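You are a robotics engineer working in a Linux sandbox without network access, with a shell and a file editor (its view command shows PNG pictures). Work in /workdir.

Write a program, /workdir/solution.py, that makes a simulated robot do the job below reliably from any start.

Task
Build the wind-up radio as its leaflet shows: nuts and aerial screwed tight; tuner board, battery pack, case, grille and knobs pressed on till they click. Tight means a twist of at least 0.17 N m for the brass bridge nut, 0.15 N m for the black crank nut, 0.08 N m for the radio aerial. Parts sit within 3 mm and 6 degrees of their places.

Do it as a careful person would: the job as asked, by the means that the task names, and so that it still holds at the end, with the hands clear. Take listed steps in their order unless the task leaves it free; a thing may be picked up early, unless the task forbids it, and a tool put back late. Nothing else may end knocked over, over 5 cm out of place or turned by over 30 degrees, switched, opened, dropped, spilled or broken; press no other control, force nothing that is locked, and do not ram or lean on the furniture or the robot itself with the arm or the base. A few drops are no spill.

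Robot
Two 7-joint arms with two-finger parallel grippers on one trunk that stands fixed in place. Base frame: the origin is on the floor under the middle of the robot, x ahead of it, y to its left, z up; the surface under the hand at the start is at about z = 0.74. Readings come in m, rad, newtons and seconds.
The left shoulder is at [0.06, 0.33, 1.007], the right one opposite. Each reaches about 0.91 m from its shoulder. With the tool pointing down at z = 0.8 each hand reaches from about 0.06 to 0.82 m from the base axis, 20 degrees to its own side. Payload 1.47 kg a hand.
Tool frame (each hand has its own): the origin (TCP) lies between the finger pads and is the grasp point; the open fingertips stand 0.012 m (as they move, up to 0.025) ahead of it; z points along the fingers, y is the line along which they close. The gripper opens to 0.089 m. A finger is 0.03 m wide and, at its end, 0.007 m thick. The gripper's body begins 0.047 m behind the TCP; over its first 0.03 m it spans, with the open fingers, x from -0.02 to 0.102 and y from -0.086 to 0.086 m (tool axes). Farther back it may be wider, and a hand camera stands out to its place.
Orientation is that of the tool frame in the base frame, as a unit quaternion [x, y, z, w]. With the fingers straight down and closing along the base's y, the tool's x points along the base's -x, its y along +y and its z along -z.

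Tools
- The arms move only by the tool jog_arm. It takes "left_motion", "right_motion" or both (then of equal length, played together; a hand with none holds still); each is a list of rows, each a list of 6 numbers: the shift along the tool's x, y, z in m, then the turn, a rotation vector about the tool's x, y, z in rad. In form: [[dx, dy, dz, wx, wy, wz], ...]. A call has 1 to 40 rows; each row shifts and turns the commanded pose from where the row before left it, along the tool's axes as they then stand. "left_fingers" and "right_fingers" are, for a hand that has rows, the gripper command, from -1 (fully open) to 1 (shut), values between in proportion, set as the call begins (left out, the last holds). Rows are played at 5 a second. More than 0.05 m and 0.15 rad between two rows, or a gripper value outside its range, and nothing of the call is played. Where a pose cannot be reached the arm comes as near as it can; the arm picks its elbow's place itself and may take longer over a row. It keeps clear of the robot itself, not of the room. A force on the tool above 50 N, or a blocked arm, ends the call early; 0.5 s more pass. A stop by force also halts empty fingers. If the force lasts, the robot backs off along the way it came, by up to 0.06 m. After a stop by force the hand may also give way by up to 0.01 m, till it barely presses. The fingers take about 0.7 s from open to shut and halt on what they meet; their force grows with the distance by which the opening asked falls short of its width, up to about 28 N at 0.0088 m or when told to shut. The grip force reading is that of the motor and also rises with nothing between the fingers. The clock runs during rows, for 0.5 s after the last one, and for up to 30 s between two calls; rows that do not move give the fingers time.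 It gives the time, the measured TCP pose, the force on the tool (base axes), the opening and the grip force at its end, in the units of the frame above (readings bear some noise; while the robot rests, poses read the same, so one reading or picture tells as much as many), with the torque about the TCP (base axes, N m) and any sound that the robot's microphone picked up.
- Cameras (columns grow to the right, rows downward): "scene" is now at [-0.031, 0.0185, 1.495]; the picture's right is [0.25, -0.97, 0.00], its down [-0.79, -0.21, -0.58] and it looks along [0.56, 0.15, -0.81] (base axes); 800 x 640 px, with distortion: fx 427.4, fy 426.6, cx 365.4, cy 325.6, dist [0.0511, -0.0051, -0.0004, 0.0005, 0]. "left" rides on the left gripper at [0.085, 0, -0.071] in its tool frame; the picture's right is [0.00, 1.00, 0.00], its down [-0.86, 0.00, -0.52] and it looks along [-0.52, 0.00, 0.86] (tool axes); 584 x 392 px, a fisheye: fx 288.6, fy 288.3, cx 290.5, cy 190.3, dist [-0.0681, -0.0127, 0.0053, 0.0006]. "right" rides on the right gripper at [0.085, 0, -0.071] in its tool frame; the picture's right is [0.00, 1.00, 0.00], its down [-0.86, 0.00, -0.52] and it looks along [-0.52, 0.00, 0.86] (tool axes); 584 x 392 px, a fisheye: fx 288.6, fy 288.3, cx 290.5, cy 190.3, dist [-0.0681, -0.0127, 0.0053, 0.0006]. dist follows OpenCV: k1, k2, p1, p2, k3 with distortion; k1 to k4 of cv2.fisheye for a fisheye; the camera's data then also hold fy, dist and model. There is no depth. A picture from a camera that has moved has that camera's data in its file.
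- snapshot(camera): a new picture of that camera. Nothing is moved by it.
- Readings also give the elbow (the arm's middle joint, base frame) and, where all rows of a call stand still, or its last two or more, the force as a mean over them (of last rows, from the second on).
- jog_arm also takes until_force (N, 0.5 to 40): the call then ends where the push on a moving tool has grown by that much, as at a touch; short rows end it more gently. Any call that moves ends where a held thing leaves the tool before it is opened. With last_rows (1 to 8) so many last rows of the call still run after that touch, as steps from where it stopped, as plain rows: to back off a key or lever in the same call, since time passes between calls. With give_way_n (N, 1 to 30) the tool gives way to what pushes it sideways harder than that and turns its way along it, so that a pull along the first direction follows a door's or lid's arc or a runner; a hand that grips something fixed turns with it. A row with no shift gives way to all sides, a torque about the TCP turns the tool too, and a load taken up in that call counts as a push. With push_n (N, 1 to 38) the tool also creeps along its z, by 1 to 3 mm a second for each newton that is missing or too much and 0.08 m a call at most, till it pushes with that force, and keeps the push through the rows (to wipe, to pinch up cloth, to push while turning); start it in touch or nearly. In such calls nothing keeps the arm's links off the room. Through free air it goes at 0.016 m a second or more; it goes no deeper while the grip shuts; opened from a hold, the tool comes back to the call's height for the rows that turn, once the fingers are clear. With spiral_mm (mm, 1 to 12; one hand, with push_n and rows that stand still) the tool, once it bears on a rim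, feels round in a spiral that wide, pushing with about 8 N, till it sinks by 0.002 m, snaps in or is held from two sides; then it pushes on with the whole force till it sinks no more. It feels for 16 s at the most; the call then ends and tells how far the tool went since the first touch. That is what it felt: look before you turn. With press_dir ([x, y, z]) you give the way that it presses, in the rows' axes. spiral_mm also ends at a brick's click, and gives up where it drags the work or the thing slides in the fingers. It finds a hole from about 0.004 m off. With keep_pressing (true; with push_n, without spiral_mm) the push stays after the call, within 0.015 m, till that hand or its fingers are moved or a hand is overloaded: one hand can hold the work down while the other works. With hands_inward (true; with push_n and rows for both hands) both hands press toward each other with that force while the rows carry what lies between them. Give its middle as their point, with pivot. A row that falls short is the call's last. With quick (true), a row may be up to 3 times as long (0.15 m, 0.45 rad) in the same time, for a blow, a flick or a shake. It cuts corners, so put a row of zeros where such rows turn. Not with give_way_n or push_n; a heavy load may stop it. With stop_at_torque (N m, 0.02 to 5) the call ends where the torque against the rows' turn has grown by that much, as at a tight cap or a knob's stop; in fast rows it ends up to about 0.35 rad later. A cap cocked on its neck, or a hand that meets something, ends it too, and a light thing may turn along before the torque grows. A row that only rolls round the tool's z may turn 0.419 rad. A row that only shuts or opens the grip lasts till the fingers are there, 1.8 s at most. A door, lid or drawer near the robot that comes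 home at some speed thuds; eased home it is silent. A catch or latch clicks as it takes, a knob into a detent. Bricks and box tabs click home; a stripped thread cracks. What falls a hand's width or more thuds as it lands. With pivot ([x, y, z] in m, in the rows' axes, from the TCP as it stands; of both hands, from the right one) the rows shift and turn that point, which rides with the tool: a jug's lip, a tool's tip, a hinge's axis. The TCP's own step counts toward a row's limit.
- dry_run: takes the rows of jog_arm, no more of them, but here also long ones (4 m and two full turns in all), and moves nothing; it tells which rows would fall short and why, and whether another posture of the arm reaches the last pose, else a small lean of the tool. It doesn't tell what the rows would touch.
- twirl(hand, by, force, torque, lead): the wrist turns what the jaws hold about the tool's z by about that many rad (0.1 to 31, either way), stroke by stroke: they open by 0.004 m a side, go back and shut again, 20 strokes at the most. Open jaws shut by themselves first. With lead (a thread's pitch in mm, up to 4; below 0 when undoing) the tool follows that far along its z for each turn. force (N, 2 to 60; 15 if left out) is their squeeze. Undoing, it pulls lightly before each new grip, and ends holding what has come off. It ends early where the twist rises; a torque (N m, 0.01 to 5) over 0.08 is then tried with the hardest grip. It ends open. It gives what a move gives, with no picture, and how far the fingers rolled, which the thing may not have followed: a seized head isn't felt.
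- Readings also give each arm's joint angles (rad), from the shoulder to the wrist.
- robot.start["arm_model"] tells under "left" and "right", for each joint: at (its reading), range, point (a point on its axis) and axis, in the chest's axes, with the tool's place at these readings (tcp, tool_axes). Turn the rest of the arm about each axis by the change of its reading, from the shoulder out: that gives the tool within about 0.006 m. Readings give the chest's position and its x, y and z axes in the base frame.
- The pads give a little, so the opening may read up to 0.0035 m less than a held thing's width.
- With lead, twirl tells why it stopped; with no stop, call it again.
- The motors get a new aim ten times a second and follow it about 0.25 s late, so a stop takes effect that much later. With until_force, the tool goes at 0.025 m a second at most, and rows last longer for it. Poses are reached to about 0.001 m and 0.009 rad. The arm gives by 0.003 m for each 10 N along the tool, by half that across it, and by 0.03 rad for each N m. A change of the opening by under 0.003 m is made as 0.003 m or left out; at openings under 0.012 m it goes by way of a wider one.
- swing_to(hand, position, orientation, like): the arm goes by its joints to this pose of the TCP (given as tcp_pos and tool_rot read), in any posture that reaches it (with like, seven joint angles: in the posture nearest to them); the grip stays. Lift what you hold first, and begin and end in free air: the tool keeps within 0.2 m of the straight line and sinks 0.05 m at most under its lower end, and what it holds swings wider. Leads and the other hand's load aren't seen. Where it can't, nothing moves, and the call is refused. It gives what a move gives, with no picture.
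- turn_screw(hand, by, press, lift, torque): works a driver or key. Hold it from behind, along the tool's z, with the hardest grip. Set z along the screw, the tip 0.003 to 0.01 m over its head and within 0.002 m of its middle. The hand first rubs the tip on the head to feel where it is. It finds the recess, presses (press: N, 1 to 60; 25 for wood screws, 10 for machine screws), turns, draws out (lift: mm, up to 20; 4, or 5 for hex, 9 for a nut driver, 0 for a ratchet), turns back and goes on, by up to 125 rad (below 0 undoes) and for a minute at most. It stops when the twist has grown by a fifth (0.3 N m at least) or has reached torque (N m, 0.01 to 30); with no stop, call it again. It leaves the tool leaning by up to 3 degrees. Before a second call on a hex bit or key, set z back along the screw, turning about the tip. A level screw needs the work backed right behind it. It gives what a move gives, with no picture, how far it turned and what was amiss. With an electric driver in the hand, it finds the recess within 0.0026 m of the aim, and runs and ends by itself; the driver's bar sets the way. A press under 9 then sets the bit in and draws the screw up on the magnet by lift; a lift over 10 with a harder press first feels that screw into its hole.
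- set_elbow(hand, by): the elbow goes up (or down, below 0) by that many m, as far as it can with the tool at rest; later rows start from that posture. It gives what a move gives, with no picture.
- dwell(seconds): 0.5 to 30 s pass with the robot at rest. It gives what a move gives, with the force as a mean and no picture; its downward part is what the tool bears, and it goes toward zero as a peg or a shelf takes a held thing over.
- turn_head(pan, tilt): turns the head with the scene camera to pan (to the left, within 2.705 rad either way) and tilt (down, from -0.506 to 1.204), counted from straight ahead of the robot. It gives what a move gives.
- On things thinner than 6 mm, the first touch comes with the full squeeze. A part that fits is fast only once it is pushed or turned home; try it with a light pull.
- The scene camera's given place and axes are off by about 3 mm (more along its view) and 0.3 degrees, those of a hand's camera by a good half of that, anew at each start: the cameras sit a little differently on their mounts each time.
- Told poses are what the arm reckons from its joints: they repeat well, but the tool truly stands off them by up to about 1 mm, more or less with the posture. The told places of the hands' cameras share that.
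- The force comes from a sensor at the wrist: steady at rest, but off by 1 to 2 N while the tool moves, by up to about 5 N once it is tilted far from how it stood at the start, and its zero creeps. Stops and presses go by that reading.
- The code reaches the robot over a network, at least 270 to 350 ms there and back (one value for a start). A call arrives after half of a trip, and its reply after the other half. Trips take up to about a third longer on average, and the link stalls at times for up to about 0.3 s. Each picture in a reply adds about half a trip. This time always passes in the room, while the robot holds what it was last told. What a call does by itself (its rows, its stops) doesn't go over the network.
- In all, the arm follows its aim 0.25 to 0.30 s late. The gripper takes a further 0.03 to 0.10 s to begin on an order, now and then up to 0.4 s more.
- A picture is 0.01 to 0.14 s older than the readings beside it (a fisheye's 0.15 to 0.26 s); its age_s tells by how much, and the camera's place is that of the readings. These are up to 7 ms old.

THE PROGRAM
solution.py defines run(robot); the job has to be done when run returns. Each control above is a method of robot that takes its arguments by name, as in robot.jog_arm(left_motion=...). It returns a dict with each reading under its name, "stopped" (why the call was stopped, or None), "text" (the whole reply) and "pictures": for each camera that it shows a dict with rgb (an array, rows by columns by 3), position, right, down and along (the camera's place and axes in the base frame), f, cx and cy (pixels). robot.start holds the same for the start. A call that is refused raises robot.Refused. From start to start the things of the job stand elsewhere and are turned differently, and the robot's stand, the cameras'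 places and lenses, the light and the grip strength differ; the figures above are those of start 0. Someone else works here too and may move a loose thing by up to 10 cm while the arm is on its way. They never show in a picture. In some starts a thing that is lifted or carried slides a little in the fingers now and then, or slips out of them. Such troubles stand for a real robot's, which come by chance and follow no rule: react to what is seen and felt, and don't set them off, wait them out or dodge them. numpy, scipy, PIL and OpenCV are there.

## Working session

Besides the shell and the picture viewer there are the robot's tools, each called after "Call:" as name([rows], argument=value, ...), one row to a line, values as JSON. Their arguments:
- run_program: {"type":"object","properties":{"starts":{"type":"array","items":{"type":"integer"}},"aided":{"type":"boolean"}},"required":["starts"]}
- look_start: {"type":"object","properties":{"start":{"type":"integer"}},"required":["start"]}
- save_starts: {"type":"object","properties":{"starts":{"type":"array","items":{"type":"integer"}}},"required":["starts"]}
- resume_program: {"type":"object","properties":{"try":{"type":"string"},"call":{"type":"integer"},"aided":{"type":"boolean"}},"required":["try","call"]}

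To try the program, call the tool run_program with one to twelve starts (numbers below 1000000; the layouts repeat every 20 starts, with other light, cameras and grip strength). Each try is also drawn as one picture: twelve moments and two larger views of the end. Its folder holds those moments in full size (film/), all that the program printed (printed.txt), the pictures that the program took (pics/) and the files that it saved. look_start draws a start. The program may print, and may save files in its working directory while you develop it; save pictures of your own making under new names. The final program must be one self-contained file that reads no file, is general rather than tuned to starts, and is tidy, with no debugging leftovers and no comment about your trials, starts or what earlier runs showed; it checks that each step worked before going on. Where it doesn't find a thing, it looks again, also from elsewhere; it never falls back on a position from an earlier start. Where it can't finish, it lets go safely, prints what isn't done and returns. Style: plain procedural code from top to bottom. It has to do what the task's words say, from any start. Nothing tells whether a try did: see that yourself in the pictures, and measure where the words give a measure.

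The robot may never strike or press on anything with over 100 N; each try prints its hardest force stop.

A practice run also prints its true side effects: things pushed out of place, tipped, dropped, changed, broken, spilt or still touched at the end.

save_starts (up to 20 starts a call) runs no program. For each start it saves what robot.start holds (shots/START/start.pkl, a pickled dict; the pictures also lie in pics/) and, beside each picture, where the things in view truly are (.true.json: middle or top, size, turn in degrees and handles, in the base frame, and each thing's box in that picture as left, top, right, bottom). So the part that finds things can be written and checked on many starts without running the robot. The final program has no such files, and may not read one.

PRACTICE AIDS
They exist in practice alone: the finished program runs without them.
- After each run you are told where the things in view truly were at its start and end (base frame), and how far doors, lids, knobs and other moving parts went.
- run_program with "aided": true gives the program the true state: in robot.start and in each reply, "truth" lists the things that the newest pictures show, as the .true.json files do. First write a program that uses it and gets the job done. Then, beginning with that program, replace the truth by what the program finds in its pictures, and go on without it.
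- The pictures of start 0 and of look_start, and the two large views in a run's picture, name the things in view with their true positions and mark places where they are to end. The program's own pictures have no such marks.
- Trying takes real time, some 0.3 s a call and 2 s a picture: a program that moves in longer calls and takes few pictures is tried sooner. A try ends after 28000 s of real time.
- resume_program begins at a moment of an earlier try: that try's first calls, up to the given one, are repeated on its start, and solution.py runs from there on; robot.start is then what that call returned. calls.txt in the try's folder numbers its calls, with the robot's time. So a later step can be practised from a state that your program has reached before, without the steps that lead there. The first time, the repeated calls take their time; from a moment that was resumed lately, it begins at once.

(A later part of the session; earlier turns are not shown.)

```bash
cd /workdir/w; cat src/d_find.py
```

```text
# ---------------------------------------------------------------------------------------------------- finding

CELL = 2 * MM
CORNER = np.array([-0.1, -0.9])
GROUND = np.stack(np.meshgrid(np.arange(620), np.arange(1000), indexing="ij"), -1) * CELL + CORNER
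FURNISHINGS = ("chassis", "case", "rack", "leaflet")
AERIAL_IN_RACK = frame([0.1, 0.052, 5 * MM])
LEAFLET_LEAN = np.radians(60)
FLAT = np.array([8 * MM, 8 * MM, 0.5 * MM, 1e-4, 1e-4, 0.1])
TWINS = {"chassis": [2], "case": [2], "rack": [2], "bridge": [2], "tuner": [2]}
TELLTALES = {"drum": ["grey", "brass"], "speaker": ["black", "steel"], "dynamo": ["black", "steel", "brass"],
             "aerial": ["black"], "tuner": ["green", "brass"]}
# The ways in which a thing rests on a flat top, as turns in degrees about its x and y.
RESTS = {"dynamo": [(0, 90), (0, 128), (0, 180)], "red gear": [(0, 64), (0, 180)], "drum": [(0, 105)],
         "cream gear": [(0, 46), (0, 125), (0, 180)], "spacer": [(0, 90)], "speaker": [(0, 74), (0, 180)],
         "knob": [(0, 90), (0, 180)], "brass nut": [(0, 90), (0, 180)], "black nut": [(0, 90), (0, 180)],
         "grille": [(0, 180)], "aerial": [(0, 93)], "crank": [(90, 0), (-90, 0), (0, 160)],
         "tuner": [(109, 0), (-101, 0), (90, 0), (0, 90), (0, -90)], "battery": [(0, 90), (90, 0), (0, 180)], "bridge": [(90, 0)]}


def cells(points):
    index = np.rint((points[..., :2] - CORNER) / CELL).astype(int)
    return np.clip(index[..., 0], 0, GROUND.shape[0] - 1), np.clip(index[..., 1], 0, GROUND.shape[1] - 1)


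def shades(view):
    """Brightness, redness and blueness of the view's rays, as logarithms beside those of the bare table near them."""
    rgb = cv2.GaussianBlur(view.rgb, (0, 0), 0.7)[::2, ::2]
    mix = np.array([[1 / 3, 1 / 3, 1 / 3], [1, -1, 0], [0, -1, 1]], np.float32).T
    logs = np.log(rgb + 0.02)[::2, ::2]
    bare = ((view.stuff == STUFFS.index("table")) & (view.depth > 0)).reshape(view.size)[::2, ::2, None]
    table = np.log([0.66, 0.58, 0.44])
    for step, spread in enumerate([*np.linspace([0.3, 0.12, 0.15], [0.2, 0.03, 0.04], 5),
                                   *np.linspace([0.2, 0.03, 0.035], [0.1, 0.025, 0.03], 4)]):
        weight = bare * np.exp(-0.5 * length((logs - table) @ mix / spread) ** 2)[..., None]
        sums = np.concatenate([weight * logs, weight], -1).astype(np.float32)
        sums = sums.mean((0, 1)) if step < 5 else cv2.GaussianBlur(sums, (0, 0), 31 - 3 * step)
        table = (sums[..., :3] + 0.01 * table) / (sums[..., 3:] + 0.01)
    table = cv2.resize(np.exp(table).astype(np.float32) - 0.02, view.size[::-1])
    return (np.log(rgb / table + 0.12) @ mix).reshape(-1, 3)


def colour_odds(shade):
    """For each shade and each stuff, how well they go together."""
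    odds = []
    for rows in COLOURS.values():
        rows = np.array(rows, np.float32) / 100
        spread = rows[:, [4, 5, 5]]
        apart = sum(((shade[:, i, None] - rows[:, i + 1]) / spread[:, i]) ** 2 for i in range(3))
        odds.append((1 + apart / 8) ** -5.5 @ (rows[:, 0] / spread.prod(1)))
    return np.stack(odds, 1) + 1


def blank(view, rays, spread):
    view.depth[cv2.dilate(np.uint8(rays).reshape(view.size), np.ones((spread, spread))).ravel() > 0] = 0


def paint(view, kind, pose):
    """Notes in the view which of its rays this thing accounts for. The leaflet's pictures count for nothing."""
    if kind == "leaflet":
        blank(view, np.isfinite(cast_at(SHAPES[kind], pose, view.eye, view.lines)[0]), 9)
        foot = (view.eye[:2] + view.lines[:, :2] * view.depth[:, None] - pose[:2, 3]) @ unit(pose[:2, :2].T).T
        return blank(view, (np.abs(foot[:, 0]) < 0.225) & (foot[:, 1] > -0.075) & (view.stuff == STUFFS.index("table")), 3)
    way = middle(kind, pose) - view.eye
    cone = np.sqrt(1 - (RADII[kind] / length(way)) ** 2) if length(way) > RADII[kind] else -1
    rays = np.flatnonzero((view.lines @ unit(way) > cone) & (view.depth > 0))
    distance, stuff = cast_at(SHAPES[kind], pose, view.eye, view.lines[rays])
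    front = distance < view.depth[rays]
    view.depth[rays[front]] = distance[front]
    view.stuff[rays[front]] = stuff[front]


def study(view, table, things):
    """Casts a ray through every second pixel, and notes what is known to lie there and what the colour says."""
    places = np.stack(np.meshgrid(np.arange(0.0, view.rgb.shape[1], 2), np.arange(0.0, view.rgb.shape[0], 2)), -1)
    view.size, places = places.shape[:2], places.reshape(-1, 2)
    view.lines = sight_lines(view, places).astype(np.float32)
    view.depth = (TABLE - 5 * MM - view.eye[2]) / np.minimum(view.lines[:, 2], -0.01)
    on_table = table[cells(view.eye + view.lines * view.depth[:, None])]
    view.stuff = np.where(on_table, STUFFS.index("table"), STUFFS.index("room"))
    view.depth[~on_table] = 1
    view.depth[~in_picture(view, places)] = 0
    for screen in view.screens:
        blank(view, np.isfinite(cast_at(*screen, view.eye, view.lines)[0]), 3)
    for thing in things:
        paint(view, thing.kind, thing.pose)
    shade = shades(view)
    steepness = cv2.morphologyEx(shade.reshape(*view.size, 3), cv2.MORPH_GRADIENT, cv2.getStructuringElement(1, (3, 3)))
    view.odds, view.purity = colour_odds(shade), 0.2 + 0.8 / (1 + (length(steepness).ravel() / 0.35) ** 2)


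def gains(view, rays=slice(None), stuffs=slice(None)):
    """How much better each stuff would explain these rays' colours than what is known to lie there, or anything.

    Steel may mirror any colour, so little speaks against it."""
    odds = view.odds[rays]
    others = np.take_along_axis(odds, view.stuff[rays, None], 1) + 0.5 * odds.mean(1, keepdims=True)
    least = np.float32([-0.5 if stuff == "steel" else -2.5 for stuff in STUFFS])
    return np.clip(np.log(odds[:, stuffs] / others), least[stuffs], 2.5)


def from_above(views, values, height):
    """The mean of the views' values (one for each ray) over every second cell of the ground."""
    total = weight = 1e-9
    for view, value in zip(views, values):
        if getattr(view, "height", None) != height:
            points = np.insert(GROUND[::2, ::2], 2, TABLE + height, -1)
            view.height, view.ground = height, pixels(view, points) / 2
            view.nearness = in_picture(view, 2 * view.ground) / length(points - view.eye) ** 4
        seen = (view.depth > 0).astype(np.float32)
        both = sample(np.stack([seen * value, seen], 1).reshape(*view.size, 2).astype(np.float32), view.ground)
        total, weight = total + both[..., 0] * view.nearness, weight + both[..., 1] * view.nearness
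    return total / (weight + 1)


def find_table(views):
    """The cells of the ground that the table top covers."""
    for view in views:
        study(view, (GROUND[..., 0] > 0.25) & (length(GROUND) < 0.9), [])
    likeness = [np.log(view.odds[:, STUFFS.index("table")] / view.odds[:, STUFFS.index("room")]) for view in views]
    top = cv2.morphologyEx(np.uint8(from_above(views, likeness, 0) > 1), cv2.MORPH_OPEN, np.ones((7, 7)))
    outline = max(cv2.findContours(top, cv2.RETR_EXTERNAL, cv2.CHAIN_APPROX_NONE)[0], key=cv2.contourArea)
    return cv2.fillConvexPoly(np.zeros(GROUND.shape[:2], np.uint8), 2 * cv2.convexHull(outline), 1) > 0


def open_ground(table, leaflet):
    """Where on the ground loose things are looked for: not at the table's far edges, nor behind the leaflet."""
    rows, columns = np.nonzero(table)
    allowed = np.zeros_like(table)
    allowed[max(rows.min() - 10, 0):rows.max() - 30, columns.min() + 12:columns.max() - 30] = True
    if leaflet:
        across, along = np.moveaxis((GROUND - leaflet.pose[:2, 3]) @ unit(leaflet.pose[:2, :2].T).T, -1, 0)
        allowed &= (np.abs(across) > 0.225 + np.maximum(along, 0) / 2) | (along < -0.085)
    return allowed


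def likely_places(kind, views, allowed, count):
    """The places on the ground where most unexplained colour of this kind of thing shows."""
    stuffs = [STUFFS.index(stuff) for stuff in TELLTALES.get(kind, [STUFFS[int(SHAPES[kind][0, 7])]])]
    votes = from_above(views, [np.maximum(gains(view, stuffs=stuffs).max(1), -0.1) * view.purity * (
        (view.stuff != STUFFS.index("room")) | (kind == "tuner")) for view in views], 0.018)
    reach = np.sort(np.ptp(HULLS[kind], axis=0))[1] / (6 * CELL)
    votes = cv2.GaussianBlur(votes, (0, 0), reach) - cv2.GaussianBlur(np.maximum(votes, 0), (0, 0), 2.5 * reach)
    votes *= allowed[::2, ::2]
    votes[votes < widened(votes, max(2 * reach, 5) * CELL)] = 0
    best = np.argsort(-votes.ravel())[:count]
    return GROUND[::2, ::2].reshape(-1, 2)[best[votes.ravel()[best] > max(votes.max() / (2 * count), 0)]]


def evidence(views, centre, radius, count):
    """About count rays that pass near the centre: their starts, directions, depths, gains and the areas they stand for."""
    bundles = []
    for view in views:
        way = centre - view.eye
        rays = np.flatnonzero(view.lines @ unit(way) > length(way) / np.hypot(length(way), 1.1 * radius))
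        seen = np.sum(view.depth[rays] > 0) * (2 * length(way) / view.focus[0] / radius) ** 2 / np.pi
        bundles.append((min(seen, 1) ** 2 / length(way), view, rays[view.depth[rays] > 0], length(way)))
    bundles = [bundle for bundle in sorted(bundles, key=lambda bundle: -bundle[0])[:4] if len(bundle[2])]
    columns = []
    for _, view, rays, distance in bundles:
        some = np.random.default_rng(0).permutation(rays)[:count // len(bundles)]
        area = (2 * distance / view.focus[0]) ** 2 * len(rays) / len(some) / len(bundles)
        columns.append((np.tile(view.eye, (len(some), 1)), view.lines[some], view.depth[some], gains(view, some),
                        area * view.purity[some]))
    return [np.concatenate(column).astype(np.float32) for column in zip(*columns)]


def merits(kind, poses, rays):
    """For each pose, the gain summed over the area that the thing would cover, and that area."""
    if not rays:
        return np.zeros(len(poses)), np.zeros(len(poses))
    starts, directions, depths, gain, areas = rays
    poses = poses.astype(np.float32)
    distance, stuff = cast(SHAPES[kind], (starts - poses[:, None, :3, 3]) @ poses[:, :3, :3], directions @ poses[:, :3, :3])
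    covered = (distance < depths + 3 * MM) * areas
    return (covered * gain[np.arange(len(gain)), stuff]).sum(1), covered.sum(1)


def rests(kind):
    return rot(np.radians([(x, y, 0) for x, y in [(0, 0), *RESTS.get(kind, [])]]))


def attitudes(kind):
    """A spread of the ways in which this kind of thing may lie."""
    if kind == "leaflet":
        return np.array([rot([0, 0, yaw - np.pi / 2]) @ rot([LEAFLET_LEAN, 0, 0]) for yaw in np.linspace(-0.4, 0.4, 9)])
    return np.array([rot([0, 0, yaw]) @ rest for rest in rests(kind) for yaw in np.linspace(
        0, 2 * np.pi, 4 if kind in ROUND and abs(rest[2, 2]) > 0.99 else 16, endpoint=False)])


def poses_at(kind, axes, places):
    """Poses with these axes, and with the middle over and the lowest point as high as these places."""
    hull = HULLS[kind] - MIDDLES[kind]
    poses = np.tile(np.eye(4), (len(axes), 1, 1))
    poses[:, :3, :3] = axes
    poses[:, :3, 3] = places - axes @ MIDDLES[kind] - np.outer((axes[:, 2] @ hull.T).min(1), UP)
    return poses


def search(kind, views, place):
    """The few poses that suit the colours best for a thing that lies about here, by trial and selection."""
    random = np.random.default_rng(1)
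    slim = np.ptp(HULLS[kind], axis=0).max() > 0.06
    rays = evidence(views, place + UP * min(RADII[kind], 0.03) * 0.6, (1.5 if slim else 1.3) * RADII[kind] + 6 * MM,
                    2000 if slim else 700)
    axes = attitudes(kind)
    places = place + axes @ MIDDLES[kind] * [1, 1, 0] * (kind == "tuner")
    loose = kind not in FURNISHINGS
    for size, keep in zip((1, 0.8, 0.6, 0.45, 0.3, 0.2, 0.12), (32, 16, 10, 6, 4, 3, 3)):
        brood = (len(axes), max((150 if loose else 70) // len(axes), 3))
        scatter = size * random.normal(size=(6, *brood)) * (np.arange(brood[1]) > 0)
        scatter[[2, 3, 4]] *= loose * (size < 1) * (random.random(brood) < 0.5)
        moves = scatter[:3].transpose(1, 2, 0) * [0.25 * RADII[kind], 0.25 * RADII[kind], 6 * MM]
        turns = scatter[3:].transpose(1, 2, 0) * [0.3, 0.3, 0.25]
        axes = (rot(turns.reshape(-1, 3)).reshape(*brood, 3, 3) @ axes[:, None]).reshape(-1, 3, 3)
        places = (places[:, None] + moves).reshape(-1, 3)
        merit = merits(kind, poses_at(kind, axes, places), rays)[0].reshape(brood)
        best = (merit.argmax(1) + np.arange(brood[0]) * brood[1])[np.argsort(-merit.max(1))[:keep]]
        axes, places = axes[best], places[best]
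    return poses_at(kind, axes, places), merit.max()


def heights(things, margin=0):
    """How high each cell of the ground is built up."""
    top = np.full(GROUND.shape[:2], TABLE, np.float32)
    for thing in things:
        (left, right), (low, high) = cells(np.percentile(carry(thing.pose, HULLS[thing.kind]), [0, 100], axis=0))
        patch = np.s_[max(left - 1, 0):right + 2, max(low - 1, 0):high + 2]
        drop = cast_at(SHAPES[thing.kind], thing.pose, np.insert(GROUND[patch], 2, 1.5, -1), -UP)[0]
        top[patch] = np.maximum(top[patch], 1.5 - drop)
        points = carry(thing.pose, HULLS[thing.kind])
        np.maximum.at(top, cells(points), points[:, 2].astype(np.float32))
    return widened(top, margin)


def widened(field, margin):
    size = 2 * int(round(margin / CELL)) + 1
    return cv2.dilate(field, cv2.getStructuringElement(cv2.MORPH_ELLIPSE, (size, size)))


def settled(kind, pose, floors):
    """The pose tipped into the nearest ways of resting, each set on the nearest floor."""
    ups = rests(kind)[:, 2]
    if kind in ROUND:
        ups = ups @ rot([0, 0, np.arctan2(pose[2, 1], pose[2, 0]) + np.pi]).T
    poses = []
    for up in ups[sorted({0, *np.argsort(-ups @ pose[2, :3])[:2]})]:
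        axis = np.cross(pose[:3, :3] @ up, UP) + 1e-9 * pose[:3, 0] * [1, 1, 0]
        angle = np.arctan2(length(axis), up @ pose[2, :3])
        if angle < 1.2 or up[2] > 0.99:
            level = turned(pose, unit(axis) * angle, middle(kind, pose))
            poses.append(raised(level, min(np.subtract(floors, bottom(kind, level)), key=abs)))
    return poses


def screens_near(kind, pose, others):
    """The solids and poses of those other things that may hide part of this one."""
    return [(SHAPES[other.kind], other.pose) for other in others
            if length(middle(other.kind, other.pose) - middle(kind, pose)) < RADII[other.kind] + RADII[kind] + 0.05]


def refine(kind, pose, views, others):
    """Fits a roughly known pose to the edges, and settles it on a floor where that fits as well.

    Gives the thing, with its merit and the share of its edges that were found."""
    centre = middle(kind, pose)
    rays = evidence(views, centre, RADII[kind] + 5 * MM, 4000)
    views = sorted((view for view in views if in_picture(view, pixels(view, centre))),
                   key=lambda view: length(view.eye - centre))[:5]
    screens = screens_near(kind, pose, others)
    starts = [pose] + [turned(pose, np.pi * pose[:3, axis], centre) for axis in TWINS.get(kind, [])]
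    if kind == "leaflet" or not views:
        tries = [(pose, 0.5 * bool(kind == "leaflet"), 1)]
    elif kind in FURNISHINGS:
        tries = [(*fit(SHAPES[kind], start, views, FLAT, screens, reaches=(12, 8, 6, 4, 3, 2)), 1) for start in starts]
    else:
        tries = []
        for start in starts:
            tries.append((*fit(SHAPES[kind], start, views, np.array([5 * MM] * 3 + [0.2] * 3), screens), 1))
            for level in settled(kind, tries[-1][0], floors_at(kind, centre, others)):
                tries.append((*fit(SHAPES[kind], level, views, FLAT, screens, reaches=(6, 4, 3, 2, 2)),
                              1.3 if tilt(level) < 0.01 else 1.15))
    poses, shares, bonus = map(np.array, zip(*tries))
    gain, area = merits(kind, poses, rays)
    merit = (gain + 5 * area * (shares - 0.35)) * bonus
    best = merit.argmax()
    return SimpleNamespace(kind=kind, pose=poses[best], merit=merit[best], share=shares[best],
                           colour=gain[best] / (area[best] + 1e-9), step=None, sure=False)


def floors_at(kind, place, others):
    """The heights on which a thing may rest about here: the table, the radio, or the rack's top, rails or holes.

    The tuner may also lie on its side with its board hanging over the table's edge."""
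    for under in sorted((other for other in others if other.kind in ("rack", "chassis", "case")), key=lambda other: other.kind):
        _, _, _, _, top, *halves, _ = SHAPES[under.kind][0]
        if kind not in FURNISHINGS and (np.abs((place[:2] - under.pose[:2, 3]) @ under.pose[:2, :2]) < halves).all():
            steps = {"bridge": [0, 11.7], "speaker": [0, -9.3], "aerial": [0, -9.3]} if under.kind == "rack" else {}
            return under.pose[2, 3] + top + MM * np.array(steps.get(kind, [0]))
    return [TABLE, TABLE - 12.3 * MM] if kind == "tuner" else [TABLE]


def offers(kind, views, allowed, others, count):
    """What the views offer as a thing of this kind at so many of its likeliest places."""
    trials = [search(kind, views, np.append(place, floor)) for place in likely_places(kind, views, allowed, count)
              for floor in floors_at(kind, place, others)]
    least = max([merit for _, merit in trials] + [0]) / 4 - 2e-5
    return [refine(kind, poses[0], views, others) for poses, merit in trials if merit > least]


def colour(thing, views):
    """How well the colours speak for the thing, given what is already known to lie there."""
    gain, area = merits(thing.kind, thing.pose[None], evidence(views, middle(thing.kind, thing.pose), RADII[thing.kind], 3000))
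    return gain[0] / (area[0] + 1e-9)


def overlap(thing, other):
    """Whether two things would be well inside each other."""
    if length(middle(thing.kind, thing.pose) - middle(other.kind, other.pose)) > RADII[thing.kind] + RADII[other.kind]:
        return False
    return any(np.mean(clearance(SHAPES[outer.kind], carry(inverse(outer.pose) @ inner.pose, HULLS[inner.kind])) < -MM) > 0.06
               or clearance(SHAPES[outer.kind], carry(inverse(outer.pose), middle(inner.kind, inner.pose))) < -MM
               for inner, outer in ((thing, other), (other, thing)))


def identify(kinds, views, allowed, things, count, hints=()):
    """Adds to the things those of these kinds that the views show. Where two claim one place, the better fit has it.

    hints are kinds and poses that are worth a try. Gives the kinds that are still missing."""
    kinds = list(kinds)
    claims = [claim for kind in dict.fromkeys(kinds) for claim in offers(kind, views, allowed, things, count)]
    claims += [refine(kind, pose, views, things) for kind, pose in hints if kind in kinds]
    for claim in sorted(claims, key=lambda claim: -claim.merit):
        if (claim.kind in kinds and credible(claim) and colour(claim, views) > min(claim.colour / 2, claim.colour) - 0.1
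                and not any(overlap(claim, other) for other in things if other.kind not in FURNISHINGS and not other.step)):
            kinds.remove(claim.kind)
            things.append(claim)
            for view in views:
                paint(view, claim.kind, claim.pose)
    return kinds


def credible(thing, margin=0.0):
    """Whether enough of a thing's colours and edges were seen. Wood and steel show few of either."""
    least = {"rack": 2.4, "aerial": 2.4, "dynamo": 2.6}.get(thing.kind, 3.3)
    return thing.share > 0.2 and thing.colour + 5 * thing.share > least + margin
```

```bash
cd /workdir/w; cat src/e_arm.py src/f_plan.py
```

```text
# ---------------------------------------------------------------------------------------------------- the arms

HANDS = ("left", "right")
SHOULDERS = {"left": np.array([0.06, 0.33, 1.007]), "right": np.array([0.06, -0.33, 1.007])}
MIRRORED = {"left": np.array([-1, 1, -1, 1, -1, 1, -1]), "right": np.ones(7)}
JOINT_LIMITS = np.array([[-2.95, -1.9, -2.95, 0.1, -2.95, -1.55, -2.95], [2.95, 1.95, 2.95, 3.0, 2.95, 3.0, 2.95]])
UPPER_ARM, FOREARM, WRIST = (0.293, 0.0525), (0.3425, 0.0775), (0.2469, 0.076)
ARM_RADIUS = 0.07
OPEN = 0.0888
GAP = 5 * MM


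class Trouble(Exception):
    """Something didn't go as planned, so that the program has to look and plan afresh."""


def pointing(yaw, lean=0.0):
    """The tool's axes with its camera on the side of yaw, and the fingers leaning from straight down toward it."""
    return rot([0, 0, yaw]) @ rot([0, -lean, 0]) @ np.diag([1.0, -1.0, -1.0])


def dot(first, second):
    return np.einsum("...i,...i->...", first, second)


def postures(job, hand, tools, ground, rolls=59):
    """The easiest joint angles for each pose of the tool, and their strain (inf where the arm can't get there).

    For each angle of the last joint the others follow in closed form."""
    roll = np.linspace(-2.9, 2.9, rolls)
    x, y, z, place = (tools[:, None, :3, i] for i in range(4))
    crank = np.sin(roll)[:, None] * y - np.cos(roll)[:, None] * x
    hinge = np.cross(z, crank)
    reach = place + WRIST[1] * crank - WRIST[0] * z - SHOULDERS[hand]
    span, way = length(reach), unit(reach)
    upper, lower = np.hypot(*UPPER_ARM), np.hypot(*FOREARM)
    bend = np.arccos(np.clip((span ** 2 - upper ** 2 - lower ** 2) / (2 * upper * lower), -1, 1))
    rise = np.arctan2(lower * np.sin(bend), upper + lower * np.cos(bend))
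    first = rise + np.arctan2(*UPPER_ARM[::-1])
    second = bend - rise + np.arctan2(*FOREARM[::-1])
    across = hinge - dot(way, hinge)[..., None] * way
    swivel = -dot(way, hinge) / (np.tan(second) * length(across) + 1e-12)
    below = np.cross(way, unit(across))
    below *= np.where(below[..., 2:] > 0, -1, 1) * np.sqrt(1 - np.clip(swivel, -1, 1) ** 2)[..., None]
    inward = np.clip(swivel, -1, 1)[..., None] * unit(across) + below
    pivot = np.cross(way, inward)
    upper_axis = np.cos(first)[..., None] * way - np.sin(first)[..., None] * inward
    lower_axis = np.cos(second)[..., None] * way + np.sin(second)[..., None] * inward
    twist = np.arctan2(pivot[..., 2], -np.cross(pivot, upper_axis)[..., 2])
    side = np.where(np.abs(twist) > np.pi / 2, -1, 1)
    joints = np.stack([np.arctan2(side * upper_axis[..., 1], side * upper_axis[..., 0]),
                       side * np.arccos(np.clip(upper_axis[..., 2], -1, 1)), np.arctan(np.tan(twist)), first + second,
                       np.arctan2(-dot(hinge, np.cross(pivot, lower_axis)), dot(hinge, pivot)),
                       np.arctan2(-dot(crank, lower_axis), dot(z, lower_axis)), roll + 0 * span], -1)
    elbow = SHOULDERS[hand] + upper * (np.cos(rise)[..., None] * way - np.sin(rise)[..., None] * inward)
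    wrist = SHOULDERS[hand] + reach
    apart = np.minimum(length((wrist - SHOULDERS[hand] * [1, -1, 1])[..., :2]) - 0.2, length(wrist[..., :2] + [0.05, 0]) - 0.15)
    possible = ((np.abs(swivel) < 1) & (span < upper + lower - 0.012) & (arm_room(job, elbow, wrist, ground) > 0) & (apart > 0)
                & ((joints > JOINT_LIMITS[0]) & (joints < JOINT_LIMITS[1])).all(-1))
    strain = np.where(possible, 2 * pivot[..., 2] ** 2 + 0.15 * joints[..., 4] ** 2 + (np.maximum(span - 0.59, 0) / 0.04) ** 2
                      + 6 * np.maximum(np.abs(roll) - 2.4, 0) ** 2 + (np.maximum(0.26 - span, 0) / 0.04) ** 2
                      + 2 * np.clip(-joints[..., 5], 0, 0.5), np.inf)
    return joints[np.arange(len(tools)), strain.argmin(1)] * MIRRORED[hand], strain.min(1)


def limb(job, hand, joints):
    """The tool's pose, the elbow and the wrist at these joint angles."""
    model = job.arm_model[hand]
    moved, points = frame(job.reading["chest position"]), []
    for point, axis, change in zip(np.array(model["point"]), unit(np.array(model["axis"])), joints - model["at"]):
        points.append(carry(moved, point))
        moved = moved @ turned(np.eye(4), axis * change, point)
    return moved @ frame(model["tcp"], np.transpose(model["tool_axes"])), points[3], points[5]


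def terrain(job, without=None):
    """The heights of all that stands about, widened by 2, 7 and 16 mm for the hand and by its radius for the arm."""
    top = heights([thing for thing in job.things if thing is not without and thing is not job.held])
    return [widened(top, margin * MM) for margin in (2, 7, 16)] + [cv2.dilate(top, np.ones((51, 51)))]


def above(field, points):
    return points[..., 2] - field[cells(points)]


def arm_room(job, elbow, wrist, ground):
    """How far the arm stays from the wall beside the table, and from what stands on the table."""
    return np.minimum.reduce([elbow[..., 1] - job.wall, wrist[..., 1] - job.wall, above(ground[3], wrist),
                              above(ground[3], (elbow + 2 * wrist) / 3), above(ground[3], elbow)]) - ARM_RADIUS


def lattice(solids, step):
    """Points all over the faces of these blocks."""
    points = []
    for _, x, y, z0, z1, a, b, _ in solids:
        low, high = np.array([x - a, y - b, z0]), np.array([x + a, y + b, z1])
        grid = np.stack(np.meshgrid(*(np.linspace(0, 1, int(size / step) + 2) for size in high - low)), -1).reshape(-1, 3)
        points.append(low + grid[(grid % 1 == 0).any(1)] * (high - low))
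    return np.concatenate(points)


@functools.cache
def hand_points(width, gap=GAP):
    """Points on the fingers, from where they hold this width to where they have let it go, and on the rest of the hand."""
    half, tip, gap = width / MM / 2, tip_reach(width) / MM, gap / MM
    tips = [solid for side in (-1, 1) for solid in (
        block("black", 29.4, 7.8 + gap, tip - 38, tip, y=side * (half + 3.9 + gap / 2)),
        block("black", 20, 0, tip - 38, tip - 13, y=side * (half + gap + 12.5)))]
    rest = [block("black", 24, 2 * (half + gap + 20), -47, tip - 40, y=0), block("black", 24, 2 * half + 2 * gap + 100, -80, tip - 55),
            block("white", 42, 106, -110, -47), block("white", 78, 104, -170, -110), block("white", 90, 90, -250, -170),
            block("black", 20, 28, -125, -75, x=-48), block("black", 36, 46, -110, -57, x=84),
            block("black", 46, 40, -170, -90, x=43)]
    rest = lattice(rest, 14 * MM)
    return lattice(tips, 6.5 * MM), rest[(np.abs(rest[:, 1]) > width / 2) | (rest[:, 2] < -46 * MM)]


def skin(solids):
    """Points on the solids' edges, and all over their flat faces."""
    return np.concatenate([edges(solids, 10 * MM)[0], *(lattice([solid], 20 * MM) for solid in solids if solid[0])])


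SKINS = {kind: skin(solids) for kind, solids in SHAPES.items()}


def placed(poses, points):
    return points @ poses[:, :3, :3].transpose(0, 2, 1) + poses[:, None, :3, 3]


def crowding(job, tools, width, ground):
    """For each pose of the tool, how near the hand comes to other things: 0 if not at all, inf if it would touch."""
    tips, rest = (placed(tools, points) for points in hand_points(width))
    touching = (above(ground[0], tips).min(1) < 0.9 * MM) | (above(ground[1], rest).min(1) < 4 * MM)
    return np.where(touching | (rest[..., 1].min(1) < job.wall + 0.015), np.inf,
                    0.8 * (above(ground[1], tips).min(1) < 0) + 0.3 * (above(ground[2], tips).min(1) < 0)
                    + 0.6 * (above(ground[2], rest).min(1) < 9 * MM))


def act(job, control, **arguments):
    """Works one of the robot's controls and notes the readings."""
    job.reading.update(getattr(job.robot, control)(**arguments))
    if job.held and opening(job, job.held.hand) < job.held.width / 2:
        thing, job.held = job.held, None
        pose = tool(job, thing.hand) @ thing.in_hand
        thing.pose, thing.sure = raised(pose, TABLE - bottom(thing.kind, pose)), False
        raise Trouble(f"the {thing.kind} slipped out of the fingers")


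def tool(job, hand):
    return frame(job.reading[f"{hand}_tcp_pos"], Rotation.from_quat(job.reading[f"{hand}_tool_rot"]).as_matrix())


def opening(job, hand):
    return job.reading[f"{hand}_grip_width"]


def between(start, end, count, turn=None):
    """Evenly spaced poses on the straight way from start to end, without the start."""
    turn = rotvec(end @ inverse(start)) if turn is None else turn
    return [frame(start[:3, 3] + share * (end - start)[:3, 3], rot(share * turn) @ start[:3, :3])
            for share in np.arange(1, count + 1) / count]


def straight(start, end, step=0.04):
    return between(start, end, int(max(length((end - start)[:3, 3]) / step, length(rotvec(end @ inverse(start))) / 0.13)) + 1)


def rows(start, poses):
    steps = [inverse(before) @ after for before, after in zip([start, *poses], poses)]
    return np.array([[*step[:3, 3], *rotvec(step)] for step in steps]).tolist()


def follow(job, hand, start, poses, width=None, **options):
    """Moves the hand, which stands at start, through the poses; width sets the fingers as it begins."""
    if width is not None:
        options[f"{hand}_fingers"] = float(np.clip(1 - 2 * width / OPEN, -1, 1))
    for first in range(0, len(poses), 40):
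        act(job, "jog_arm", **{f"{hand}_motion": rows(start, poses)[first:first + 40]}, **options)
        if job.reading["stopped"]:
            return False
    return True


def move(job, hand, goal, step=0.04, **options):
    """Moves the hand straight to the pose. Tells whether nothing stopped it."""
    return follow(job, hand, tool(job, hand), straight(tool(job, hand), goal, step), **options)


def set_fingers(job, hand, width):
    follow(job, hand, np.eye(4), [np.eye(4)], width)


def arrived(job, hand, goal):
    error = inverse(goal) @ tool(job, hand)
    return length(error[:3, 3]) < 6 * MM and length(rotvec(error)) < 0.05


def outline(job, hand, tools):
    """Points on the hand and its load at these poses of the tool."""
    points = [*hand_points(round(opening(job, hand), 2), 0.0)]
    if job.held and job.held.hand == hand:
        points.append(carry(job.held.in_hand, SKINS[job.held.kind]))
    return placed(np.array(tools), np.concatenate(points))


def headroom(job, hand, tools, ground):
    """How far the hand and its load stay above everything at these poses of the tool."""
    points = outline(job, hand, tools)
    return min(above(ground[2], points).min(), points[..., 1].min() - job.wall)


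def glide(job, hand, goal, ground):
    """Takes the hand up, straight across as low as is clear, and down to the goal. Tells whether the arm can."""
    here = tool(job, hand)
    turn = rotvec(goal @ inverse(here))
    for turn in (turn, turn - 2 * np.pi * unit(turn)):
        count = int(max(length((goal - here)[:3, 3]) / 0.04, length(turn) / 0.13)) + 1
        for height in min(here[2, 3], goal[2, 3]) + np.arange(0, 0.3, 0.015):
            start, end = (raised(pose, max(height - pose[2, 3], 0)) for pose in (here, goal))
            way = [start, *between(start, end, count, turn)]
            if headroom(job, hand, way, ground) > 0.012:
                break
        else:
            continue
        if np.isfinite(postures(job, hand, np.array(way), ground)[1]).all() and max(pose[2, 2] for pose in way) < -0.3:
            way = straight(here, start) + way[1:] + straight(end, goal)
            trial = rows(here, way[:-1][::len(way) // 39 + 1] + way[-1:])
            if "short" not in job.robot.dry_run(**{f"{hand}_motion": trial})["text"]:
                follow(job, hand, here, way)
                return arrived(job, hand, goal)
    return False


def perch(job, hand, pose, extra):
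    """The pose raised till the hand may sink in a swing and still pass over the parts, and drawn in to be in reach."""
    tallest = max([carry(thing.pose, HULLS[thing.kind])[:, 2].max() for thing in job.things if thing.kind != "leaflet"] + [TABLE])
    rise = max(tallest + 0.06 - outline(job, hand, [pose])[..., 2].min(), 0) + extra
    inward = (SHOULDERS[hand] - pose[:3, 3]) * [1, 1, 0]
    return shifted(pose, rise * UP + unit(inward) * np.clip(length(inward) - 0.62, 0, rise / 2))


def legs(tools):
    """The numbers of the poses at which a swing through these poses is broken, so that each leg is nearly straight."""
    places, ends = tools[:, :3, 3], [0]
    for last in range(2, len(places)):
        leg = places[ends[-1]:last + 1]
        stray = length(leg[:, None] - np.linspace(leg[0], leg[-1], 20)).min(1).max()
        if stray > 0.16 or leg[:, 2].min() < leg[[0, -1], 2].min() - 0.035:
            ends.append(last - 1)
    return ends[1:] + [len(places) - 1]


def swing(job, hand, goal, ground):
    """Takes the hand up till the way is clear, by its joints over the goal, and down to it."""
    here, joints = tool(job, hand), np.array(job.reading[f"{hand}_joint angles"])
    least = min(arm_room(job, *limb(job, hand, joints)[1:], ground), 0) - 5 * MM
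    for extra in np.arange(0, 0.25, 0.04):
        start, end = (perch(job, hand, pose, extra * (pose[2, 3] < 1.1)) for pose in (here, goal))
        (standing, lifted, last), strain = postures(job, hand, np.array([here, start, end]), ground, 233)
        first = joints + (lifted - standing) * (np.isfinite(strain[:2]).all() and np.abs(lifted - standing).max() < 1)
        way = np.linspace(first, last, 21)
        tools, elbows, wrists = map(np.array, zip(*(limb(job, hand, angles) for angles in way)))
        if np.isfinite(strain[2]) and headroom(job, hand, tools, ground) > 0.04 and arm_room(job, elbows, wrists, ground).min() > least:
            break
    else:
        return False
    if not arrived(job, hand, start):
        halfway = raised(here, (start - here)[2, 3] / 2)
        follow(job, hand, here, straight(here, halfway) + straight(halfway, start))
    tools[-1] = end
    try:
        for number in legs(tools):
            act(job, "swing_to", hand=hand, position=tools[number, :3, 3].tolist(),
                orientation=Rotation.from_matrix(tools[number, :3, :3]).as_quat().tolist(), like=way[number].tolist())
            if job.reading["stopped"]:
                return False
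    except job.robot.Refused:
        return False
    return arrived(job, hand, goal) or arrived(job, hand, end) and glide(job, hand, goal, ground)


PARKED = {"left": frame([0.2, 0.6, 1.12], pointing(1.1)), "right": frame([0.33, -0.31, 1.38], pointing(0, 0.9))}
READY = {"left": frame([0.42, 0.3, 1.08], pointing(0)), "right": frame([0.42, -0.18, 1.08], pointing(0))}


def park(job, hand):
    if not arrived(job, hand, PARKED[hand]):
        travel(job, hand, PARKED[hand], make_way=False)


def travel(job, hand, goal, make_way=True):
    """Takes the hand through free air to the goal, once the other one is out of the way. A load is kept low."""
    if make_way:
        park(job, HANDS[hand == "left"])
        job.busy = hand
    ground = terrain(job)
    near = length((goal - tool(job, hand))[:3, 3]) < 0.12 and length(rotvec(goal @ inverse(tool(job, hand)))) < 0.6
    ways = (glide, swing) if near or job.held else (swing, glide)
    if any(way(job, hand, goal, ground) for way in ways):
        return
    if not (any(way(job, hand, READY[hand], ground) for way in ways) and any(way(job, hand, goal, ground) for way in ways)):
        raise Trouble("the hand found no way")


# ---------------------------------------------------------------------------------------------------- planning


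def step(kind, x, y, z, entry, slack=4.5, finish="set"):
    """A part's place on the chassis, the height at which it first meets what takes it, how far over its place it may
    come to rest when lightly set in (all in mm), and how it is made fast."""
    return SimpleNamespace(kind=kind, place=frame(np.array([x, y, z]) * MM), entry=(entry - z) * MM, slack=slack * MM, finish=finish)


STEPS = [step("dynamo", 41.2, 35, 11.7, 21.5), step("drum", -50, 35, 12, 111),
         step("cream gear", -15, 35, 11.7, 54.5), step("red gear", 15, 35, 11.7, 54.5),
         step("spacer", -92, 35, 11.7, 64.5), step("spacer", 74, 35, 11.7, 64.5), step("bridge", -9, 35, 47, 111),
         step("brass nut", -92, 35, 53, 64.5, 8.7, "screw"), step("brass nut", 74, 35, 53, 64.5, 8.7, "screw"),
         step("battery", 94, -35, 12, 27.7, 12, "press"), step("tuner", 20, -35, 23.7, 32.5, 4.5, "press"),
         step("speaker", -68, -35, 11.7, 21.5), step("case", 0, 0, 11.7, 52, 4.5, "press"),
         step("knob", -3, -31, 75.3, 85, 5, "press"), step("knob", 43, -31, 75.3, 85, 5, "press"),
         step("grille", -68, -35, 75, 80.7, 3.6, "press"), step("crank", -50, 35, 92, 111),
         step("aerial", 98, 45, 75.7, 85.7, 7.2, "screw"), step("black nut", -50, 35, 101, 111, 8, "screw")]

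# Where a part may be pinched: the width, the direction of the pads' faces in degrees from its x, the upright line
# (x, y, z0, z1) midway between the pads in mm, and how much speaks against it.
HANDLES = {"dynamo": [(27.6, 0, 0, 0, 0, 21.8, 0)], "drum": [(16, 0, 0, 0, 14, 80, 0)], "spacer": [(15.6, 0, 0, 0, 0, 35.2, 0)],
           "cream gear": [(42.8, 0, 0, 0, 15, 24, 0), (12.8, 0, 0, 0, 24, 34.2, 0.5), (17.6, 0, 0, 0, 0, 15, 0.5)],
           "red gear": [(38.4, 0, 0, 0, 24, 33, 0), (13.2, 0, 0, 0, 0, 14.5, 0.5)], "bridge": [(26, 0, 1, 0, 0, 6, 0)],
           "brass nut": [(24, 0, 0, 0, 3, 14.2, 0)], "black nut": [(24.6, 0, 0, 0, 0, 16, 0)],
           "battery": [(28, 0, -2, 0, 1, 49, 0), (28, 0, 2, 0, 1, 49, 0), (14, 90, 0, 0, 1, 49, 0.3)],
           "tuner": [(64.4, 90, -0.7, 4, 3, 17.6, 0), (51.6, 90, 0, 4, 20, 61, 0.5), (19.6, 90, -23, 4, 4.5, 19.6, 2),
                     (16.8, 90, 23, 4, 4.5, 17.6, 2.5)], "case": [(20, 0, 0, 16.5, 63, 78, 0)],
           "speaker": [(55.6, 0, 0, 0, 41.7, 48.3, 0), (32, 0, 0, 0, 0, 20, 0)],
           "knob": [(24.8, 0, 0, 0, 0, 15.8, 0)], "grille": [(57.8, 0, 0, 0, 0, 12.3, 0)],
           "crank": [(23.6, 0, 0, 0, 0, 8.6, 0), (13.4, 0, 26, 0, 0, 8.4, 0.5), (67.4, 90, 21.9, 0, 0, 8.4, 4)],
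           "aerial": [(15.4, 0, 0, 0, 10, 31, 0), (5.6, 0, 0, 0, 31, 84, 0.5)]}
# From what slant, in degrees, a part that is let go on the table still comes to stand upright.
SLANTS = {"dynamo": 30, "drum": 20, "cream gear": 10, "red gear": 5, "spacer": 10, "brass nut": 20, "black nut": 25,
          "tuner": 35, "speaker": 10, "knob": 25, "grille": 75, "crank": 25, "bridge": 0, "case": 0}
PAD = np.array([14.7, 36]) * MM
PAD_PLACES = [(0, 1.3), (0, 5), (0, 9), (-11, 4), (11, 4), (-7, 7), (7, 7)]
REGRIP = 5.0


@functools.cache
def grips(kind):
    """All ways to hold this kind of thing: the tool's poses in its frame, the widths, and how insecure they are."""
    poses, widths, costs = [], [], []
    for width, side, x, y, z0, z1, dislike in HANDLES[kind]:
        tip, line = tip_reach(width * MM), np.linspace([x, y, z0], [x, y, z1], 40) * MM
        anchors = np.linspace([x, y, z0 + 3], [x, y, z1 - 3], int(np.clip((z1 - z0) / 3, 2, 5))) * MM
        for yaw, lean in itertools.product((side, side + 180), range(0, 360, 10)):
            axes = pointing(np.radians(yaw), np.radians(lean))
            for anchor, (aside, depth) in itertools.product(anchors, PAD_PLACES):
                pose = frame(anchor - axes @ [aside * MM, 0, tip - depth * MM], axes)
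                touch, hull = carry(inverse(pose), line), carry(inverse(pose), HULLS[kind])
                held = (z1 - z0) * np.mean((np.abs(touch[:, 0]) < PAD[0] - MM) & (np.abs(touch[:, 2] - tip + PAD[1] / 2) < PAD[1] / 2))
                beyond = np.abs(hull[:, 1]) - width / 2 * MM
                in_the_way = ((beyond > 0.6 * MM) & (np.abs(hull[:, 0]) < PAD[0] + 1.5 * MM)
                              & ((beyond < GAP + 0.015) | (hull[:, 2] < tip - 0.035)))
                if (held > min(6.5, 0.65 * (z1 - z0)) and (depth > 2 or lean % 180 == 0) and hull[:, 2].min() > -43 * MM
                        and not (in_the_way & (hull[:, 2] < tip + MM)).any()):
                    poses.append(pose)
                    widths.append(width * MM)
                    costs.append(dislike + 0.03 * abs(aside) + 6 / min(held, 20) + 0.5 / depth + 0.6 * (lean > 0))
    return SimpleNamespace(poses=np.array(poses), widths=np.array(widths), costs=np.array(costs))


def spins(kind):
    """The turns about its axis that leave a thing looking the same."""
    count = 24 if kind in ROUND else 2 if kind == "battery" else 1
    return np.array([frame(axes=rot([0, 0, 2 * np.pi * i / count])) for i in range(count)])


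def levelled(kind, pose):
    """The pose of a round thing spun till its y is level."""
    return pose @ frame(axes=rot([0, 0, np.arctan2(pose[2, 1], pose[2, 0]) * (kind in ROUND)]))


def backed(tools, by):
    return tools @ frame([0, 0, -by])


def awkwardness(job, kind, poses, chosen, ground):
    """For each pose of the thing and each chosen grip: the tool's pose, and how much it leans and is crowded."""
    tools = (poses[:, None] @ grips(kind).poses[chosen]).reshape(-1, 4, 4)
    widths = np.tile(grips(kind).widths[chosen], len(poses))
    lean = np.arccos(np.clip(-tools[:, 2, 2], -1, 1))
    cost = np.where((lean < 1.13) & (np.abs(tools[:, 2, 1]) < 0.5), 1.2 * lean ** 2 + 6 * tools[:, 2, 1] ** 2, np.inf)
    for width, back in itertools.product(set(widths), (0, 0.02, 0.04)):
        rows = np.flatnonzero(np.isfinite(cost) & (widths == width) & ((lean > 0.1) | (back == 0)))
        for some in np.array_split(rows, len(rows) // 300 + 1):
            cost[some] += crowding(job, backed(tools[some], back), width, ground) * (0.1 if back else 1)
    return tools, cost


def effort(job, kind, poses, chosen, ground, rise=0.08):
    """What it costs each hand, at each pose of the thing and by each chosen grip, to hold it there and lift it."""
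    tools, cost = awkwardness(job, kind, poses, chosen, ground)
    costs, rows = np.tile(cost, (2, 1)), np.flatnonzero(np.isfinite(cost))
    for (side, hand), some in itertools.product(enumerate(HANDS), np.array_split(rows, len(rows) // 500 + 1)):
        costs[side, some] += np.maximum(*(postures(job, hand, there, ground)[1] for there in (
            tools[some], frame([0, 0, rise]) @ backed(tools[some], 0.02)))) / 2
    return costs.reshape(2, len(poses), len(chosen))


def layings(kind):
    """The ways to put a thing down: its axes when let go, the number of the rest that it falls into, and the risk."""
    ways = []
    stands = [rest @ spin[:3, :3] for rest in rests(kind)[kind not in SLANTS:] for spin in spins(kind)[::12 if kind in ROUND else 1]]
    for number, stand in enumerate(stands):
        upright = stand[2, 2] > 0.99
        most = SLANTS[kind] if upright else 0 if stand[2, 2] < -0.99 else 20
        for slant, axis in itertools.product(range(-most, most + 1, 5), np.eye(3)[kind in ROUND:2]):
            ways.append((rot(np.radians(slant) * axis) @ stand, number, 2 * (slant / (most + 5)) ** 2 + 1.5 * (not upright)))
    return stands, *map(np.array, zip(*ways))


def free_spots(job, thing, goal):
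    """Some roomy places on the table on the way from the thing to its goal, and what speaks against each."""
    free = job.open_ground & job.table & (heights([other for other in job.things if other is not thing]) < TABLE + MM)
    room = cv2.distanceTransform(np.uint8(free), cv2.DIST_L2, 5)[::5, ::5].ravel() * CELL - min(RADII[thing.kind], 0.035)
    places = GROUND[::5, ::5].reshape(-1, 2)
    cost = np.where(room > 0.012, 25 * np.maximum(0.06 - room, 0) + 8 * np.maximum(np.abs(places[:, 0] - 0.45) - 0.13, 0)
                    + 2 * length(places - thing.pose[:2, 3]) + 3 * length(places - goal[:2, 3]), np.inf)
    spots = []
    while len(spots) < 14 and np.isfinite(cost.min()):
        spots.append((places[cost.argmin()], cost.min()))
        cost[length(places - spots[-1][0]) < 0.065] = np.inf
    return spots


def seats(job, step):
    """The poses in which a part sits rightly."""
    return job.chassis.pose @ step.place @ spins(step.kind)


def final_effort(job, step, ground):
    """For each hand and grip, what it costs to put the part in. A nut is held along its axis, to be turned."""
    grip = grips(step.kind)
    lean = np.arccos(np.clip(-grip.poses[:, 2, 2], -1, 1))
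    allowed = lean < (1.13 if step.kind not in SLANTS else 0.01 if step.finish == "screw" else 0.55)
    if step.finish == "screw":
        allowed &= (lean > 0.01) | (length(grip.poses[:, :2, 3]) < MM)
    costs = np.full((2, len(lean)), np.inf)
    costs[:, allowed] = effort(job, step.kind, seats(job, step), np.flatnonzero(allowed), ground, step.entry + 0.04).min(1)
    if step.finish == "screw":
        along = np.flatnonzero(allowed & (lean < 0.01))
        costs[:, along] += awkwardness(job, step.kind, frame([0, 0, -2 * MM]) @ seats(job, step), along, ground)[1].reshape(-1, len(along)).max(0).clip(0, 4)
    return costs + grip.costs + 2 * lean


def plan(job, thing, step, failures):
    """How to go on with a part: the hand, the grip's number, the part's pose as that grip sees it, and the pose in
    which to lay it down afresh (None if it goes straight to its place). It shuns what is like the failures, each a
    hand and a pose of its tool."""
    kind, ground, grip = thing.kind, terrain(job, thing), grips(thing.kind)
    poses = levelled(kind, thing.pose) @ spins(kind)[:12 if kind in ROUND else 1]
    final = final_effort(job, step, ground)
    whims = np.zeros((2, len(poses), len(grip.costs)))
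    for hand, failed in failures:
        likeness = np.einsum("pij,gjk,ik->pg", poses[:, :3, :3], grip.poses[:, :3, :3], failed[:3, :3])
        whims[HANDS.index(hand)] += 0.5 + 2.5 * np.exp(3 * (likeness - 3)) + 0.5 * job.random.random(likeness.shape)
    chosen = np.flatnonzero(np.isfinite(final).any(0))
    direct = effort(job, kind, poses, chosen, ground) + whims[..., chosen] + final[:, None, chosen]
    best = (np.inf, None)
    if np.isfinite(direct).any():
        side, spin, number = np.unravel_index(direct.argmin(), direct.shape)
        best = (direct.min(), (HANDS[side], chosen[number], poses[spin], None))
    if best[0] > final.min() + REGRIP + 3:
        best = min(best, detour(job, thing, step, poses, final, whims, ground), key=lambda way: way[0])
    if best[1] is None:
        raise Trouble(f"no way was found to take the {kind}")
    return best[1]


def detour(job, thing, step, poses, final, whims, ground):
    """The cost and the plan of the best way to lay a part down so that it can be taken better."""
    kind, grip = thing.kind, grips(thing.kind)
    stands, axes, outcomes, risks = layings(kind)
    every, bare = np.arange(len(grip.costs)), [np.full_like(ground[0], TABLE)] * 4

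    def on_bare_table(attitudes):
        lying = np.array([resting(kind, attitude, (0.5, 0.2), TABLE) for attitude in attitudes])
        return awkwardness(job, kind, lying, every, bare)[1].reshape(len(lying), -1)

    taking, laying, onward = on_bare_table(stands), on_bare_table(axes) + risks[:, None] + grip.costs + REGRIP, final
    for _ in range(3):
        prospects = laying + (taking + onward.min(0)).min(1)[outcomes, None]
        onward = np.minimum(final, prospects.min(0) + REGRIP)
    chosen = np.flatnonzero(np.isfinite(prospects.min(0)))
    first = effort(job, kind, poses, chosen, ground) + whims[..., chosen]
    spots = free_spots(job, thing, seats(job, step)[0])
    yaws = rot(np.outer(np.arange(12) * np.pi / 6, UP))

    def all_over(attitude):
        lying = np.array([resting(kind, yaw @ attitude, (0, 0), TABLE) for yaw in yaws])
        return np.concatenate([frame([*place, 0]) @ lying for place, _ in spots])

    @functools.cache
    def afterwards(outcome):
        costs = taking[outcome] + onward
        numbers = np.unique(np.argsort(costs + 0.3 * job.random.random(costs.shape))[:, :8])
        costs = (effort(job, kind, all_over(stands[outcome]), numbers, ground) + onward[:, None, numbers]).min((0, 2))
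        costs = costs.reshape(len(spots), -1) + [[cost] for _, cost in spots]
        return (costs.min(1).repeat(len(yaws)) if kind in ROUND and abs(stands[outcome][2, 2]) > 0.99 else costs.ravel())

    best, hopes = (np.inf, None), first.min(1) + prospects.min(0)[chosen]
    for side, column in zip(*np.unravel_index(np.argsort(hopes.ravel())[:40], hopes.shape)):
        if not spots or hopes[side, column] > best[0] - 4 or np.isinf(hopes[side, column]):
            break
        number, start = chosen[column], poses[first[side, :, column].argmin()]
        for way in np.argsort(prospects[:, number])[:4]:
            if np.isfinite(prospects[way, number]):
                lying = all_over(axes[way])
                turn = np.trace(lying[:, :3, :3] @ start[:3, :3].T, axis1=1, axis2=2)
                costs = (effort(job, kind, lying, [number], ground)[side, :, 0] + afterwards(outcomes[way]) + 0.15 * (3 - turn)
                         + first[side, :, column].min() + risks[way] + grip.costs[number] + REGRIP)
                costs[(ground[2][cells(placed(lying, SKINS[kind]))] > TABLE + MM).any(1)] = np.inf
                if costs.min() < best[0]:
                    best = (costs.min(), (HANDS[side], number, start, lying[costs.argmin()]))
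    return best
```

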